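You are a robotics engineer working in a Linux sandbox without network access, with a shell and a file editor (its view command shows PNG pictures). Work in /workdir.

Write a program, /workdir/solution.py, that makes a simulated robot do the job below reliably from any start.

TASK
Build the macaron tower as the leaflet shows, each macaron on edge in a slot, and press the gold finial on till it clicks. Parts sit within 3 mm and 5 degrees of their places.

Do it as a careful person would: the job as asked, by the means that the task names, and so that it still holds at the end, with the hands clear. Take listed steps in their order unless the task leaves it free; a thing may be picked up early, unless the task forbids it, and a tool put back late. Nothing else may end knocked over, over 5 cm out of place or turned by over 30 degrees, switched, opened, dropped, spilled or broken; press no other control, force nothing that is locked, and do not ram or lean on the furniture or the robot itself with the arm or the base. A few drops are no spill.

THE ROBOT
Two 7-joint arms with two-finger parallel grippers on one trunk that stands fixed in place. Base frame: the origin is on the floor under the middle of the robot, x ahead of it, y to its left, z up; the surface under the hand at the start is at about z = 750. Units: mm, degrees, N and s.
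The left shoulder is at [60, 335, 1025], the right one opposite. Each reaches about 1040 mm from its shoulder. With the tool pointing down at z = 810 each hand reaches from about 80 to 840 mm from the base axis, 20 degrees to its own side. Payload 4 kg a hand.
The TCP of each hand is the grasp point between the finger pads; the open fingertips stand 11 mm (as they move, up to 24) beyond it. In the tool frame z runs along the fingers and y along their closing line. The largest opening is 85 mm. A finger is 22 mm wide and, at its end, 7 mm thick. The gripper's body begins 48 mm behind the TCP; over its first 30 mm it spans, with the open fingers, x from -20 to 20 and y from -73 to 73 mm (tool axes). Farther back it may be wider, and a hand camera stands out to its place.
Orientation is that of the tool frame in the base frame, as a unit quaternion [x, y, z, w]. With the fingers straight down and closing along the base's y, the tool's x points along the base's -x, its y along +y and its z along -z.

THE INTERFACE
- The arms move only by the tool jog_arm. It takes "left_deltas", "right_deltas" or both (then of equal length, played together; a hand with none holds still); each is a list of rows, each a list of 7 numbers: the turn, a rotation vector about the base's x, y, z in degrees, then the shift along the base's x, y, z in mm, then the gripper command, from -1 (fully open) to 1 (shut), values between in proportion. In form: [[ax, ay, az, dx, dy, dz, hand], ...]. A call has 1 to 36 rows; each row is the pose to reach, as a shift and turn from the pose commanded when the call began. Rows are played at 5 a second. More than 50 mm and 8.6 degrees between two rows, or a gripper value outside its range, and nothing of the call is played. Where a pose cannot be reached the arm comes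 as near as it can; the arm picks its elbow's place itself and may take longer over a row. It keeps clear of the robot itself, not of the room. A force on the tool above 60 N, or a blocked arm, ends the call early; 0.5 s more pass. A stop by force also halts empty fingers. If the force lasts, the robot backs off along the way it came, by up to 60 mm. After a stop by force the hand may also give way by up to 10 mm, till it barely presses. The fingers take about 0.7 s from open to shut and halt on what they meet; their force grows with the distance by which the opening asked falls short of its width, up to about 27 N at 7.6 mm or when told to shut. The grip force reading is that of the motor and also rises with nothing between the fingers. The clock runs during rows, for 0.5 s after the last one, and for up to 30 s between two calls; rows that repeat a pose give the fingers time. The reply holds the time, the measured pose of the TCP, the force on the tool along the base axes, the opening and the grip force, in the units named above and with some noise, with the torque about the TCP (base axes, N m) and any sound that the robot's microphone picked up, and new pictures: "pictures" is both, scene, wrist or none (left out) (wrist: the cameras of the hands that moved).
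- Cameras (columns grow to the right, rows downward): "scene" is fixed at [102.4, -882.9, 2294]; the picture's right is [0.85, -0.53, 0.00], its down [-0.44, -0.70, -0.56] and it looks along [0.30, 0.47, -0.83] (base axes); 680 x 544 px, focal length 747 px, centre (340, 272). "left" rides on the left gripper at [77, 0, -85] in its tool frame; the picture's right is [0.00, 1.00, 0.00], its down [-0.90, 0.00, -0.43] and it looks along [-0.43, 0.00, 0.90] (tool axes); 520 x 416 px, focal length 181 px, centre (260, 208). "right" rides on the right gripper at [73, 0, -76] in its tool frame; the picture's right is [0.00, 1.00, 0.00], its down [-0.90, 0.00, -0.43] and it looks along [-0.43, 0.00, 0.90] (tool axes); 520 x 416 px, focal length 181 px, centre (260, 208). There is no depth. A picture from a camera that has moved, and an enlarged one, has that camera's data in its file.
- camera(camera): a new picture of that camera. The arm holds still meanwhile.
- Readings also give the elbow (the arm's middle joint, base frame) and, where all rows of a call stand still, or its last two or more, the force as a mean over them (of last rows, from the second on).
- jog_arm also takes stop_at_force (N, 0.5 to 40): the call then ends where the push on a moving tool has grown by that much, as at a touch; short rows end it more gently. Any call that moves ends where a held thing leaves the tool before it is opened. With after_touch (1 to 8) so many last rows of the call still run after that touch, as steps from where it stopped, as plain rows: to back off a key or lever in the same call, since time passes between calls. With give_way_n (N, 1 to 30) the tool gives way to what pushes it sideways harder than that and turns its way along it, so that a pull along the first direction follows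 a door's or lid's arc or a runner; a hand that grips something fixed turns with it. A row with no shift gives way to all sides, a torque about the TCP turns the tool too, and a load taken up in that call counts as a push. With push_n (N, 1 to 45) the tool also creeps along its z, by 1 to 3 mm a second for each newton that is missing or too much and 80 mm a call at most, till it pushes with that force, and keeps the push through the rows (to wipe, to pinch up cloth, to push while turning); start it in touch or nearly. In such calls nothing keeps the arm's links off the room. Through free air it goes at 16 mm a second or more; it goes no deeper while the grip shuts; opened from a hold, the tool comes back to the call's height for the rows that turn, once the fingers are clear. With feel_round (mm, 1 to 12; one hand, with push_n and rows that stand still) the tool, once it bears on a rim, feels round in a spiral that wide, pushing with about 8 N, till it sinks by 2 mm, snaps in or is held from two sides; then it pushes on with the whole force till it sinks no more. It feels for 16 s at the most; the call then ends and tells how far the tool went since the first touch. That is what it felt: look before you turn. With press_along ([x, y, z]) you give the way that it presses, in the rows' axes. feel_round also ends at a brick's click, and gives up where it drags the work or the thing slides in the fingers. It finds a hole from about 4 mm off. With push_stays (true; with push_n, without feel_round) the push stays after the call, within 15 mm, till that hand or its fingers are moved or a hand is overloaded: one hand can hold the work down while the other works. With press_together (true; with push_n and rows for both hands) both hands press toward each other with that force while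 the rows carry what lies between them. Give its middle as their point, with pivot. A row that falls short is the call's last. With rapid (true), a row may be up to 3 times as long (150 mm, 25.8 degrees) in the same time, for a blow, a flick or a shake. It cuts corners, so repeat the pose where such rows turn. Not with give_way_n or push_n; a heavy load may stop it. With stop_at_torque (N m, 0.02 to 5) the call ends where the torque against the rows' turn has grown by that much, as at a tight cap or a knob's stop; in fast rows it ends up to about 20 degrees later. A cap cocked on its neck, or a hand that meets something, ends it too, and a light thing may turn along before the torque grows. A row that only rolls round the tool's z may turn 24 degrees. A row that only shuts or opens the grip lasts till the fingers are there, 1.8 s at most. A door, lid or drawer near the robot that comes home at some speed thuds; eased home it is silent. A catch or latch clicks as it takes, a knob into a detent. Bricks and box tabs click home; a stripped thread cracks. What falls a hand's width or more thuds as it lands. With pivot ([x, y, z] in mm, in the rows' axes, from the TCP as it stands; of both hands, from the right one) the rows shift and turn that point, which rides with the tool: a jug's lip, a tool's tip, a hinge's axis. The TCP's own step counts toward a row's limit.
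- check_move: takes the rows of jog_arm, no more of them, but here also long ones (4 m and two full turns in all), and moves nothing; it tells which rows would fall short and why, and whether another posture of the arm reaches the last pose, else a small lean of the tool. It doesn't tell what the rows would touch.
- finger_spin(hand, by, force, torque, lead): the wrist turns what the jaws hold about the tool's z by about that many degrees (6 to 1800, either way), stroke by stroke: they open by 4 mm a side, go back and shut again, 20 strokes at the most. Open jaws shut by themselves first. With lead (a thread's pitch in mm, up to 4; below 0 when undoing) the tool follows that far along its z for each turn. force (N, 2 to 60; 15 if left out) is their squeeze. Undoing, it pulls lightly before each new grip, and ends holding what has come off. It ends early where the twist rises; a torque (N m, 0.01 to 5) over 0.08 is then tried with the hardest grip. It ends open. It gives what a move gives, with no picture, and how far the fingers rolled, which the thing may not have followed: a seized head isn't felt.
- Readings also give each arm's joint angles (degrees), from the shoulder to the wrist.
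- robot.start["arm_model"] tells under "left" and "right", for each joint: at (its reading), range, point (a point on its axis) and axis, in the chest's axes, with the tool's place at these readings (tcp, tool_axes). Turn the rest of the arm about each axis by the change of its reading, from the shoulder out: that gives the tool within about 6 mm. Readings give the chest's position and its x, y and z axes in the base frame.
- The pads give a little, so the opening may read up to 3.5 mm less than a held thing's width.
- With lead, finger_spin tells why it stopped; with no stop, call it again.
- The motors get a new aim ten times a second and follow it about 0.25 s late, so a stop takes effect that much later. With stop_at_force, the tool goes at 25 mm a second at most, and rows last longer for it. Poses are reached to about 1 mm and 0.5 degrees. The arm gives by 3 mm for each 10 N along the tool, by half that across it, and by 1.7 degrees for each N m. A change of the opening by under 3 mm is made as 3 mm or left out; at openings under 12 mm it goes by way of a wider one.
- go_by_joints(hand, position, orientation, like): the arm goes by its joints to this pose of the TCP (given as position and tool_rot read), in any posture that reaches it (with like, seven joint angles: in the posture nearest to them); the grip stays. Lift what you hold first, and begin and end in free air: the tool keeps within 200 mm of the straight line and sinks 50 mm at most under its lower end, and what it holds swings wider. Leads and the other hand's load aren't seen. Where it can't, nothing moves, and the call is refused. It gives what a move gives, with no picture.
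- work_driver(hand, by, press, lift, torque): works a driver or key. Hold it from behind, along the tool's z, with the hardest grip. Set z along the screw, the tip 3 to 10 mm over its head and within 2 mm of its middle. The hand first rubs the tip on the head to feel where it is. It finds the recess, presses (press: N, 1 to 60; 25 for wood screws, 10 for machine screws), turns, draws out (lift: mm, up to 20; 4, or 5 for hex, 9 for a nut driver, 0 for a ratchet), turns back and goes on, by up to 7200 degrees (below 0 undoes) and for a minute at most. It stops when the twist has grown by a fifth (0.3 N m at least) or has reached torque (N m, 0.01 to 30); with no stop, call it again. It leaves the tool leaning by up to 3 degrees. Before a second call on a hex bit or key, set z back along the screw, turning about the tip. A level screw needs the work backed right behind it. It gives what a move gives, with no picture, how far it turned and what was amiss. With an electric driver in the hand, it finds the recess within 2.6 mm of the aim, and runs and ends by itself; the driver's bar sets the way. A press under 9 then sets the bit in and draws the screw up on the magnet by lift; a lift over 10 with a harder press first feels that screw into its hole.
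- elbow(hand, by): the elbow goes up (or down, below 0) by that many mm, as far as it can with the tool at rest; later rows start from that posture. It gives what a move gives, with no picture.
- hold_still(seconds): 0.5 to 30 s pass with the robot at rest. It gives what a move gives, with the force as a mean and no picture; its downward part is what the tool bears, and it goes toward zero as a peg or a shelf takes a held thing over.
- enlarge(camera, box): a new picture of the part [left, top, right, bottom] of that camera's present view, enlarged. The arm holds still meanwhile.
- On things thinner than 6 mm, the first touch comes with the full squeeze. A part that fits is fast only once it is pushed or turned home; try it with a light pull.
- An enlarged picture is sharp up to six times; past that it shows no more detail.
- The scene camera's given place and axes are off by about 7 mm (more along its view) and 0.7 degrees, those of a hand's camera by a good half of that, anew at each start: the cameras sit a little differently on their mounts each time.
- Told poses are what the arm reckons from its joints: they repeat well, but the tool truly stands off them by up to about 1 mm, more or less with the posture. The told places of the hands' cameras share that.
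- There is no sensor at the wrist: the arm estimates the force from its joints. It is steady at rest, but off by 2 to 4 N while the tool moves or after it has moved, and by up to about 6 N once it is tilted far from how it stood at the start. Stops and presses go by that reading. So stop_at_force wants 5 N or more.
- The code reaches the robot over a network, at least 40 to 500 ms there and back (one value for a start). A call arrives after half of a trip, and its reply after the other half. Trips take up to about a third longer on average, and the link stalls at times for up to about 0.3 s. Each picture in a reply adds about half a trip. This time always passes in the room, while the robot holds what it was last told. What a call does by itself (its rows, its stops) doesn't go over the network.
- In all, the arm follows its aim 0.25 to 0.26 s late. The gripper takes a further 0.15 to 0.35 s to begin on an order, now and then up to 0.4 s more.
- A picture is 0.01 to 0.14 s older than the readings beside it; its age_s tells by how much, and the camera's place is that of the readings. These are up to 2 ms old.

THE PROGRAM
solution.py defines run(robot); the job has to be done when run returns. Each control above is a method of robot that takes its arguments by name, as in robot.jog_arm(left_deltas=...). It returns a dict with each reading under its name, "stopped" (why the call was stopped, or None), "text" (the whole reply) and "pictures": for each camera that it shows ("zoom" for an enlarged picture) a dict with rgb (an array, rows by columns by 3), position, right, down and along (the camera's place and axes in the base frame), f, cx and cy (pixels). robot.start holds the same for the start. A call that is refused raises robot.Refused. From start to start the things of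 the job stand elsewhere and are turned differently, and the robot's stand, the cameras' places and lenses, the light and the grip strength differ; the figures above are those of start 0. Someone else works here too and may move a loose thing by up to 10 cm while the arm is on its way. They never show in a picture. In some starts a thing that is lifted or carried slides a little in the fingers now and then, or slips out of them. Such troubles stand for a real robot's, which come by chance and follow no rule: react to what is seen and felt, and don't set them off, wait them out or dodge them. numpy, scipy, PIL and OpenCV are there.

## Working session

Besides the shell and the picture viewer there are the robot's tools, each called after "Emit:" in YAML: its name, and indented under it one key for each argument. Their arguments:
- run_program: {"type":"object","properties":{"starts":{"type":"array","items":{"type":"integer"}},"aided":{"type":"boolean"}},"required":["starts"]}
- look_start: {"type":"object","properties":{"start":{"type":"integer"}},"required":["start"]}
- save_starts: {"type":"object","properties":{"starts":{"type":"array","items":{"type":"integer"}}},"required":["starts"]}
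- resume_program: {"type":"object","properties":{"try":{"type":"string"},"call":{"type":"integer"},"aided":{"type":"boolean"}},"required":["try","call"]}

Start 0 reads:
t: 0.0
left_position: [524.1, 145.1, 1024.0]
left_tool_rot: [-0.001, 1.0, 0.0, 0.0]
left_wrist_force: [0.0, 0.0, 0.0]
left_torque: [0.0, 0.0, 0.0]
left_finger_gap: 85.2
left_grip_force: 0.1
left_joint angles: [-1.8, 32.9, -41.8, 73.9, 21.5, 81.0, 141.3]
left_elbow: [285.0, 344.0, 1380.0]
right_position: [447.8, -307.7, 1076.5]
right_tool_rot: [0.0, 1.0, 0.0, 0.0]
right_wrist_force: [0.0, 0.0, 0.0]
right_torque: [0.0, 0.0, 0.0]
right_finger_gap: 85.2
right_grip_force: 0.0
right_joint angles: [-47.8, 33.0, -86.2, 87.2, 32.9, 90.3, 142.5]
right_elbow: [201.8, -504.0, 1381.0]
chest position: [0.0, 0.1, 1025.0]
chest axes: [[1.0, -0.0002, 0.0], [0.0002, 1.0, 0.0], [0.0, 0.0, 1.0]]
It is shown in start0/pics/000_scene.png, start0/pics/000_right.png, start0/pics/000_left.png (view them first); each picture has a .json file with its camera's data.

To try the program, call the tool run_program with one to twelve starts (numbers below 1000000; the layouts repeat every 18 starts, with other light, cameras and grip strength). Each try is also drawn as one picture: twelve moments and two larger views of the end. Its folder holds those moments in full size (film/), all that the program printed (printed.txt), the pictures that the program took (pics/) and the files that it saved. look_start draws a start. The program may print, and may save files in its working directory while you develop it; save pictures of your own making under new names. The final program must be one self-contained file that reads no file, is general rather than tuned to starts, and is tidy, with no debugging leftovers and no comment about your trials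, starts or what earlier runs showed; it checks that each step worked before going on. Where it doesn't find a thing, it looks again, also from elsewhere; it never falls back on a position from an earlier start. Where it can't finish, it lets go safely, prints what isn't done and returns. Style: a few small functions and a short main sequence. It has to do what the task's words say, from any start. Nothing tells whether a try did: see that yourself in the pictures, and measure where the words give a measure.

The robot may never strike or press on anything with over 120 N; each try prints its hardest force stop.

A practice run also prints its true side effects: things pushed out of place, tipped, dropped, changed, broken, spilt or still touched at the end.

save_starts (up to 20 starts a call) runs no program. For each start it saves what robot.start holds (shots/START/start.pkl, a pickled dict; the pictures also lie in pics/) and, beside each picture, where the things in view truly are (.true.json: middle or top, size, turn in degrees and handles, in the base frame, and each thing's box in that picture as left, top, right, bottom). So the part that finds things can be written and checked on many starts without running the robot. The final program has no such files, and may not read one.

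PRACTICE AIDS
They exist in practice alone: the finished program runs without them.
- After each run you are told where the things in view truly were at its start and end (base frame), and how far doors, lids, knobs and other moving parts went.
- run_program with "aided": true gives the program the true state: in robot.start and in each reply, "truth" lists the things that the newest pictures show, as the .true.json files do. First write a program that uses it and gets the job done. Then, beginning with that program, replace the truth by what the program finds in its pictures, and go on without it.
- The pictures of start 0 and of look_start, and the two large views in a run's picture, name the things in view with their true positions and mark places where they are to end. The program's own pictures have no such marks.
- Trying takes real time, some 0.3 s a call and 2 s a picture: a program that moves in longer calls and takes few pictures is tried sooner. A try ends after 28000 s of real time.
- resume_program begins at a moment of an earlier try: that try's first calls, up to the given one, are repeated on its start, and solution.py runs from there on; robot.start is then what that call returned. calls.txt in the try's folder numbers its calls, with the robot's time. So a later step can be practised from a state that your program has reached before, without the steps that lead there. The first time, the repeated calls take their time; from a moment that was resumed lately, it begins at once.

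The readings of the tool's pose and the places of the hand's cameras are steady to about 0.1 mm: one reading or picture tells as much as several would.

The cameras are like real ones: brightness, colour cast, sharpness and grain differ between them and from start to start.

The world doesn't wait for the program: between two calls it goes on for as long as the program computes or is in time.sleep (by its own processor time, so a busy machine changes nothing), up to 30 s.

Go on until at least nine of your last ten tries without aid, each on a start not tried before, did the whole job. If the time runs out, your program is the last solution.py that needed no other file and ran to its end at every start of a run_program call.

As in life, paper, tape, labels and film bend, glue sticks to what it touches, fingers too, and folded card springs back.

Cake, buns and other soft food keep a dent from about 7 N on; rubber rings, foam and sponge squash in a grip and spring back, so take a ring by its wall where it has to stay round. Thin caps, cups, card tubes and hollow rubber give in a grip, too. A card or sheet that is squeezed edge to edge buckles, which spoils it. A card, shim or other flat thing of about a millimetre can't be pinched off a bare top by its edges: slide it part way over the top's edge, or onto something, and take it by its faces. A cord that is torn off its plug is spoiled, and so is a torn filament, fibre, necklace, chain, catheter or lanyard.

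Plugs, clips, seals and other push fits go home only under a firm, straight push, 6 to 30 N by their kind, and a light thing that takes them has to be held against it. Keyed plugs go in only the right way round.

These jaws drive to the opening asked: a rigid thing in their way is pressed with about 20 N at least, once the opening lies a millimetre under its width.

```bash
cd /workdir; ls -laR . | head -50; cat start0/pics/*.json; nproc; free -g; python3 -V; pip list 2>/dev/null
```

```text
.:
total 16
drwxr-xr-x  4 agent agent 4096 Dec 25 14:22 .
drwxr-xr-x 22 root  root  4096 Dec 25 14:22 ..
drwxr-xr-x  2 agent agent 4096 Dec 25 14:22 pics
drwxr-xr-x  3 agent agent 4096 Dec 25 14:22 start0

./pics:
total 8
drwxr-xr-x 2 agent agent 4096 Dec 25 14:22 .
drwxr-xr-x 4 agent agent 4096 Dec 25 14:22 ..

./start0:
total 12
drwxr-xr-x 3 agent agent 4096 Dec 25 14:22 .
drwxr-xr-x 4 agent agent 4096 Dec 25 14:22 ..
drwxr-xr-x 2 agent agent 4096 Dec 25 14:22 pics

./start0/pics:
total 1132
drwxr-xr-x 2 agent agent   4096 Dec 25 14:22 .
drwxr-xr-x 3 agent agent   4096 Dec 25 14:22 ..
-rw-r--r-- 1 agent agent    193 Jan  1  1970 000_left.json
-rw-r--r-- 1 agent agent 347693 Jan  1  1970 000_left.png
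-rw-r--r-- 1 agent agent    193 Jan  1  1970 000_right.json
-rw-r--r-- 1 agent agent 312307 Jan  1  1970 000_right.png
-rw-r--r-- 1 agent agent    195 Jan  1  1970 000_scene.json
-rw-r--r-- 1 agent agent 473314 Jan  1  1970 000_scene.png
{"position": [447.1, 146.0, 1107.8], "right": [-0.0024, 1.0, 0.0007], "down": [0.9019, 0.0018, 0.4319], "along": [0.4319, 0.0017, -0.9019], "f": 180.8, "cx": 260.0, "cy": 208.0, "age_s": 0.099}{"position": [374.7, -308.7, 1153.7], "right": [-0.0005, 1.0, 0.0007], "down": [0.9022, 0.0001, 0.4314], "along": [0.4314, 0.0008, -0.9022], "f": 180.8, "cx": 260.0, "cy": 208.0, "age_s": 0.13}{"position": [102.4, -882.9, 2294.0], "right": [0.8475, -0.5307, 0.0], "down": [-0.44, -0.7027, -0.5591], "along": [0.2967, 0.4739, -0.8291], "f": 747.3, "cx": 340.0, "cy": 272.0, "age_s": 0.116}2
               total        used        free      shared  buff/cache   available
Mem:               3           0           3           0           0           3
Swap:              0           0           0
Python 3.13.15
```

View /workdir/start0/pics/000_scene.png

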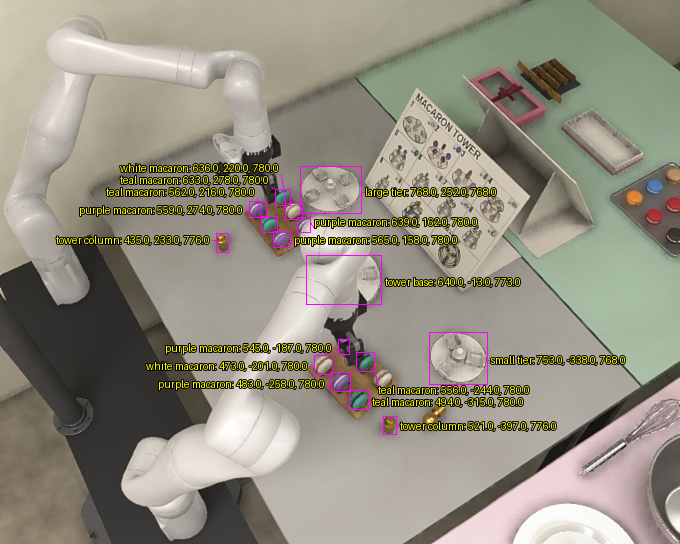

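View /workdir/start0/pics/000_right.png

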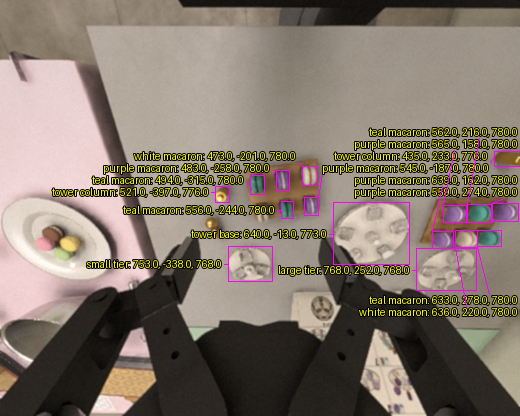

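View /workdir/start0/pics/000_left.png

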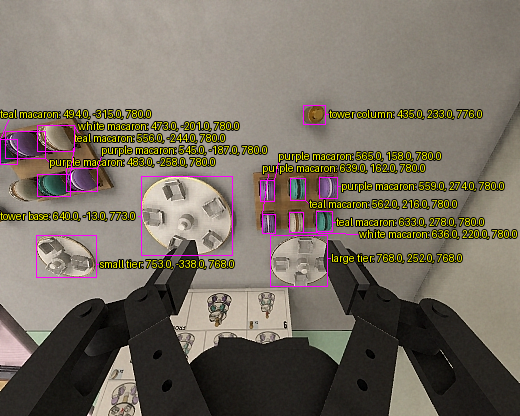

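Emit:
save_starts:
  starts: [0,1,2,3,4,5,6,7,8,9,10,11,12,13,14,15,16,17]

```text
shots/0: start.pkl, pics/000_scene.true.json, pics/000_right.true.json, pics/000_left.true.json
shots/1: start.pkl, pics/000_scene.true.json, pics/000_right.true.json, pics/000_left.true.json
shots/2: start.pkl, pics/000_scene.true.json, pics/000_right.true.json, pics/000_left.true.json
shots/3: start.pkl, pics/000_scene.true.json, pics/000_right.true.json, pics/000_left.true.json
shots/4: start.pkl, pics/000_scene.true.json, pics/000_right.true.json, pics/000_left.true.json
shots/5: start.pkl, pics/000_scene.true.json, pics/000_right.true.json, pics/000_left.true.json
shots/6: start.pkl, pics/000_scene.true.json, pics/000_right.true.json, pics/000_left.true.json
shots/7: start.pkl, pics/000_scene.true.json, pics/000_right.true.json, pics/000_left.true.json
shots/8: start.pkl, pics/000_scene.true.json, pics/000_right.true.json, pics/000_left.true.json
shots/9: start.pkl, pics/000_scene.true.json, pics/000_right.true.json, pics/000_left.true.json
shots/10: start.pkl, pics/000_scene.true.json, pics/000_right.true.json, pics/000_left.true.json
shots/11: start.pkl, pics/000_scene.true.json, pics/000_right.true.json, pics/000_left.true.json
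shots/12: start.pkl, pics/000_scene.true.json, pics/000_right.true.json, pics/000_left.true.json
shots/13: start.pkl, pics/000_scene.true.json, pics/000_right.true.json, pics/000_left.true.json
shots/14: start.pkl, pics/000_scene.true.json, pics/000_right.true.json, pics/000_left.true.json
shots/15: start.pkl, pics/000_scene.true.json, pics/000_right.true.json, pics/000_left.true.json
shots/16: start.pkl, pics/000_scene.true.json, pics/000_right.true.json, pics/000_left.true.json
shots/17: start.pkl, pics/000_scene.true.json, pics/000_right.true.json, pics/000_left.true.json
```

```bash
cd /workdir; ls shots/0 shots/0/pics; cat shots/0/pics/000_scene.true.json; echo; python3 -c "
import pickle
d=pickle.load(open('shots/0/start.pkl','rb'))
for k,v in d.items():
    if k!='pictures': print(k,repr(v))
for k,v in d['pictures'].items(): print(k,{a:(b if a!='rgb' else b.shape) for a,b in v.items()})
"
```

```text
shots/0:
pics
start.pkl

shots/0/pics:
000_left.json
000_left.png
000_left.true.json
000_right.json
000_right.png
000_right.true.json
000_scene.json
000_scene.png
000_scene.true.json
{"time_s": 0.0, "things": [{"name": "tower base", "centre": [640.0, -13.0, 773.0], "size": [194.0, 194.0, 47.0], "yaw": -80.0, "tilt": 0, "foot_top_z": [750.0, 797.0], "box": [306, 255, 381, 304]}, {"name": "tower column", "centre": [435.0, 233.0, 776.0], "size": [26.0, 26.0, 53.0], "yaw": -134.0, "tilt": 0, "foot_top_z": [750.0, 803.0], "box": [216, 233, 228, 252]}, {"name": "large tier", "centre": [768.0, 252.0, 768.0], "size": [162.0, 162.0, 37.0], "yaw": -90.0, "tilt": 0, "foot_top_z": [750.0, 787.0], "box": [300, 166, 361, 213]}, {"name": "tower column", "centre": [521.0, -397.0, 776.0], "size": [26.0, 26.0, 53.0], "yaw": -154.0, "tilt": 0, "foot_top_z": [750.0, 803.0], "box": [383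, 416, 396, 434]}, {"name": "small tier", "centre": [753.0, -338.0, 768.0], "size": [132.0, 132.0, 37.0], "yaw": -76.0, "tilt": 0, "foot_top_z": [750.0, 787.0], "box": [429, 332, 487, 384]}, {"name": "purple macaron", "centre": [559.0, 274.0, 780.0], "size": [40.0, 40.0, 26.0], "yaw": 3.0, "tilt": 90, "foot_top_z": [760.0, 800.0], "box": [249, 201, 266, 217]}, {"name": "purple macaron", "centre": [483.0, -258.0, 780.0], "size": [40.0, 40.0, 26.0], "yaw": 11.0, "tilt": 90, "foot_top_z": [760.0, 800.0], "box": [331, 372, 350, 391]}, {"name": "purple macaron", "centre": [639.0, 162.0, 780.0], "size": [40.0, 40.0, 26.0], "yaw": 3.0, "tilt": 90, "foot_top_z": [760.0, 800.0], "box": [297, 217, 310, 232]}, {"name": "purple macaron", "centre": [545.0, -187.0, 780.0], "size": [40.0, 40.0, 26.0], "yaw": 11.0, "tilt": 90, "foot_top_z": [760.0, 800.0], "box": [338, 339, 349, 354]}, {"name": "purple macaron", "centre": [565.0, 158.0, 780.0], "size": [40.0, 40.0, 26.0], "yaw": 3.0, "tilt": 90, "foot_top_z": [760.0, 800.0], "box": [273, 231, 290, 247]}, {"name": "teal macaron", "centre": [556.0, -244.0, 780.0], "size": [40.0, 40.0, 26.0], "yaw": 11.0, "tilt": 90, "foot_top_z": [760.0, 800.0], "box": [356, 352, 374, 371]}, {"name": "teal macaron", "centre": [562.0, 216.0, 780.0], "size": [40.0, 40.0, 26.0], "yaw": 3.0, "tilt": 90, "foot_top_z": [760.0, 800.0], "box": [261, 216, 277, 232]}, {"name": "teal macaron", "centre": [633.0, 278.0, 780.0], "size": [40.0, 40.0, 26.0], "yaw": 3.0, "tilt": 90, "foot_top_z": [760.0, 800.0], "box": [275, 189, 290, 205]}, {"name": "teal macaron", "centre": [494.0, -315.0, 780.0], "size": [40.0, 40.0, 26.0], "yaw": 11.0, "tilt": 90, "foot_top_z": [760.0, 800.0], "box": [349, 390, 368, 409]}, {"name": "white macaron", "centre": [473.0, -201.0, 780.0], "size":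 [40.0, 40.0, 26.0], "yaw": 11.0, "tilt": 90, "foot_top_z": [760.0, 800.0], "box": [314, 355, 332, 374]}, {"name": "white macaron", "centre": [636.0, 220.0, 780.0], "size": [40.0, 40.0, 26.0], "yaw": 3.0, "tilt": 90, "foot_top_z": [760.0, 800.0], "box": [285, 203, 302, 219]}]}
stopped None
text 't: 0.0\nleft_position: [524.1, 145.1, 1024.0]\nleft_tool_rot: [-0.001, 1.0, 0.0, 0.0]\nleft_wrist_force: [0.0, 0.0, 0.0]\nleft_torque: [0.0, 0.0, 0.0]\nleft_finger_gap: 85.2\nleft_grip_force: 0.1\nleft_joint angles: [-1.8, 32.9, -41.8, 73.9, 21.5, 81.0, 141.3]\nleft_elbow: [285.0, 344.0, 1380.0]\nright_position: [447.8, -307.7, 1076.5]\nright_tool_rot: [0.0, 1.0, 0.0, 0.0]\nright_wrist_force: [0.0, 0.0, 0.0]\nright_torque: [0.0, 0.0, 0.0]\nright_finger_gap: 85.2\nright_grip_force: 0.0\nright_joint angles: [-47.8, 33.0, -86.2, 87.2, 32.9, 90.3, 142.5]\nright_elbow: [201.8, -504.0, 1381.0]\nchest position: [0.0, 0.1, 1025.0]\nchest axes: [[1.0, -0.0002, 0.0], [0.0002, 1.0, 0.0], [0.0, 0.0, 1.0]]'
t 0.0
left_position [524.1, 145.1, 1024.0]
left_tool_rot [-0.001, 1.0, 0.0, 0.0]
left_wrist_force [0.0, 0.0, 0.0]
left_torque [0.0, 0.0, 0.0]
left_finger_gap 85.2
left_grip_force 0.1
left_joint angles [-1.8, 32.9, -41.8, 73.9, 21.5, 81.0, 141.3]
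left_elbow [285.0, 344.0, 1380.0]
right_position [447.8, -307.7, 1076.5]
right_tool_rot [0.0, 1.0, 0.0, 0.0]
right_wrist_force [0.0, 0.0, 0.0]
right_torque [0.0, 0.0, 0.0]
right_finger_gap 85.2
right_grip_force 0.0
right_joint angles [-47.8, 33.0, -86.2, 87.2, 32.9, 90.3, 142.5]
right_elbow [201.8, -504.0, 1381.0]
chest position [0.0, 0.1, 1025.0]
chest axes [[1.0, -0.0002, 0.0], [0.0002, 1.0, 0.0], [0.0, 0.0, 1.0]]
arm_model {'left': {'at': [-1.78, 32.91, -41.76, 73.88, 21.51, 81.0, 141.29], 'range': [[-175.0, 175.0], [-126.0, 126.0], [-175.0, 175.0], [2.0, 145.0], [-175.0, 175.0], [-117.0, 117.0], [-175.0, 175.0]], 'point': [[60.0, 330.0, -128.4], [59.8, 335.4, 0.0], [173.9, 345.3, 176.6], [284.7, 344.0, 355.5], [442.2, 210.7, 325.3], [523.9, 145.3, 308.7], [523.8, 145.2, 141.3]], 'axis': [[0.0, 0.0, -1.0], [-0.0311, 0.9995, 0.0], [0.5431, 0.0169, 0.8395], [0.5357, 0.763, -0.3619], [0.772, -0.6161, -0.1563], [0.6239, 0.7815, 0.0004], [0.0004, 0.0002, -1.0]], 'slides': [False, False, False, False, False, False, False], 'tcp': [523.9, 145.2, -0.8], 'tool_axes': [[-1.0, -0.0019, -0.0004], [-0.0019, 1.0, 0.0002], [0.0004, 0.0002, -1.0]]}, 'right': {'at': [-47.8, 33.03, -86.22, 87.21, 32.94, 90.28, 142.48], 'range': [[-175.0, 175.0], [-126.0, 126.0], [-175.0, 175.0], [2.0, 145.0], [-175.0, 175.0], [-117.0, 117.0], [-175.0, 175.0]], 'point': [[60.0, -330.0, -128.4], [56.0, -333.6, 0.0], [128.3, -422.8, 176.4], [202.1, -503.6, 356.2], [364.2, -372.4, 360.7], [448.1, -307.8, 361.2], [448.0, -307.6, 193.8]], 'axis': [[0.0, 0.0, 1.0], [0.7408, 0.6718, 0.0], [-0.3662, 0.4038, -0.8384], [-0.5131, 0.664, 0.5439], [-0.7932, -0.609, -0.0049], [-0.609, 0.7932, 0.0002], [0.0001, -0.0002, 1.0]], 'slides': [False, False, False, False, False, False, False], 'tcp': [447.9, -307.6, 51.7], 'tool_axes':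 [[-1.0, 0.0001, 0.0001], [0.0001, 1.0, 0.0002], [-0.0001, 0.0002, -1.0]]}}
scene {'position': array([ 102.4, -882.9, 2294. ]), 'right': array([ 0.8475, -0.5307,  0.    ]), 'down': array([-0.44  , -0.7027, -0.5591]), 'along': array([ 0.2967,  0.4739, -0.8291]), 'f': 747.3, 'cx': 340.0, 'cy': 272.0, 'age_s': 0.116, 'rgb': (544, 680, 3)}
right {'position': array([ 374.7, -308.7, 1153.7]), 'right': array([-5.e-04,  1.e+00,  7.e-04]), 'down': array([9.022e-01, 1.000e-04, 4.314e-01]), 'along': array([ 4.314e-01,  8.000e-04, -9.022e-01]), 'f': 180.8, 'cx': 260.0, 'cy': 208.0, 'age_s': 0.13, 'rgb': (416, 520, 3)}
left {'position': array([ 447.1,  146. , 1107.8]), 'right': array([-2.4e-03,  1.0e+00,  7.0e-04]), 'down': array([0.9019, 0.0018, 0.4319]), 'along': array([ 0.4319,  0.0017, -0.9019]), 'f': 180.8, 'cx': 260.0, 'cy': 208.0, 'age_s': 0.099, 'rgb': (416, 520, 3)}
```

Emit:
look_start:
  start: 1

```text
t: 0.0
left_position: [454.7, 68.7, 1052.0]
left_tool_rot: [0.0, 1.0, 0.0, 0.0]
left_wrist_force: [0.0, 0.0, 0.0]
left_torque: [0.0, 0.0, 0.0]
left_finger_gap: 85.3
left_grip_force: 0.0
left_joint angles: [20.6, 24.3, -20.1, 76.0, 8.2, 81.1, 139.6]
left_elbow: [222.1, 275.1, 1408.9]
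right_position: [451.9, -301.4, 1054.8]
right_tool_rot: [-0.001, 1.0, 0.0, 0.0]
right_wrist_force: [0.0, 0.0, 0.0]
right_torque: [0.0, 0.0, 0.0]
right_finger_gap: 85.3
right_grip_force: 0.1
right_joint angles: [-46.2, 35.9, -86.9, 89.8, 35.8, 88.4, 138.9]
right_elbow: [219.0, -512.0, 1369.0]
chest position: [0.2, 0.1, 1024.7]
chest axes: [[1.0, -0.0002, 0.0], [0.0002, 1.0, 0.0], [0.0, 0.0, 1.0]]
pictures: runs/002_start1/pics/000_scene.png, runs/002_start1/pics/000_right.png, runs/002_start1/pics/000_left.png
```

View /workdir/runs/002_start1/pics/000_scene.png

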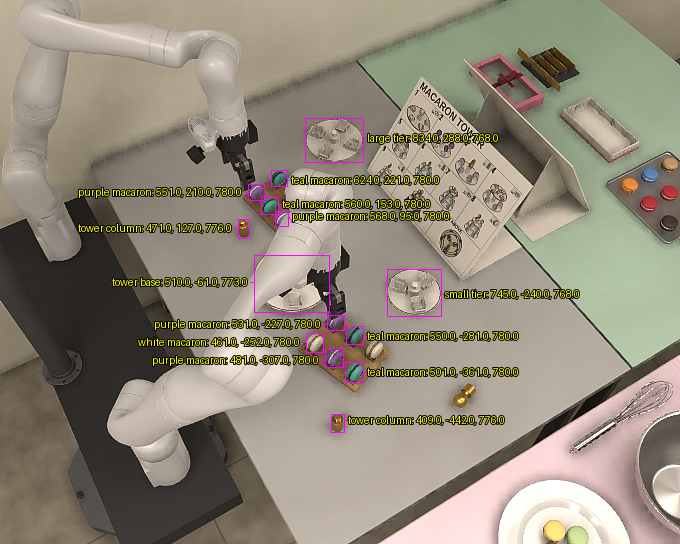

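```bash
cd /workdir; mkdir -p tmp; python3 -c "
from PIL import Image
for k in range(2):
    W=Image.new('RGB',(680*3,544*3))
    for i in range(9):
        W.paste(Image.open(f'shots/{k*9+i}/pics/000_scene.png'),(680*(i%3),544*(i//3)))
    W.save(f'tmp/scenes{k}.png')
"
```

```text
(no output)
```

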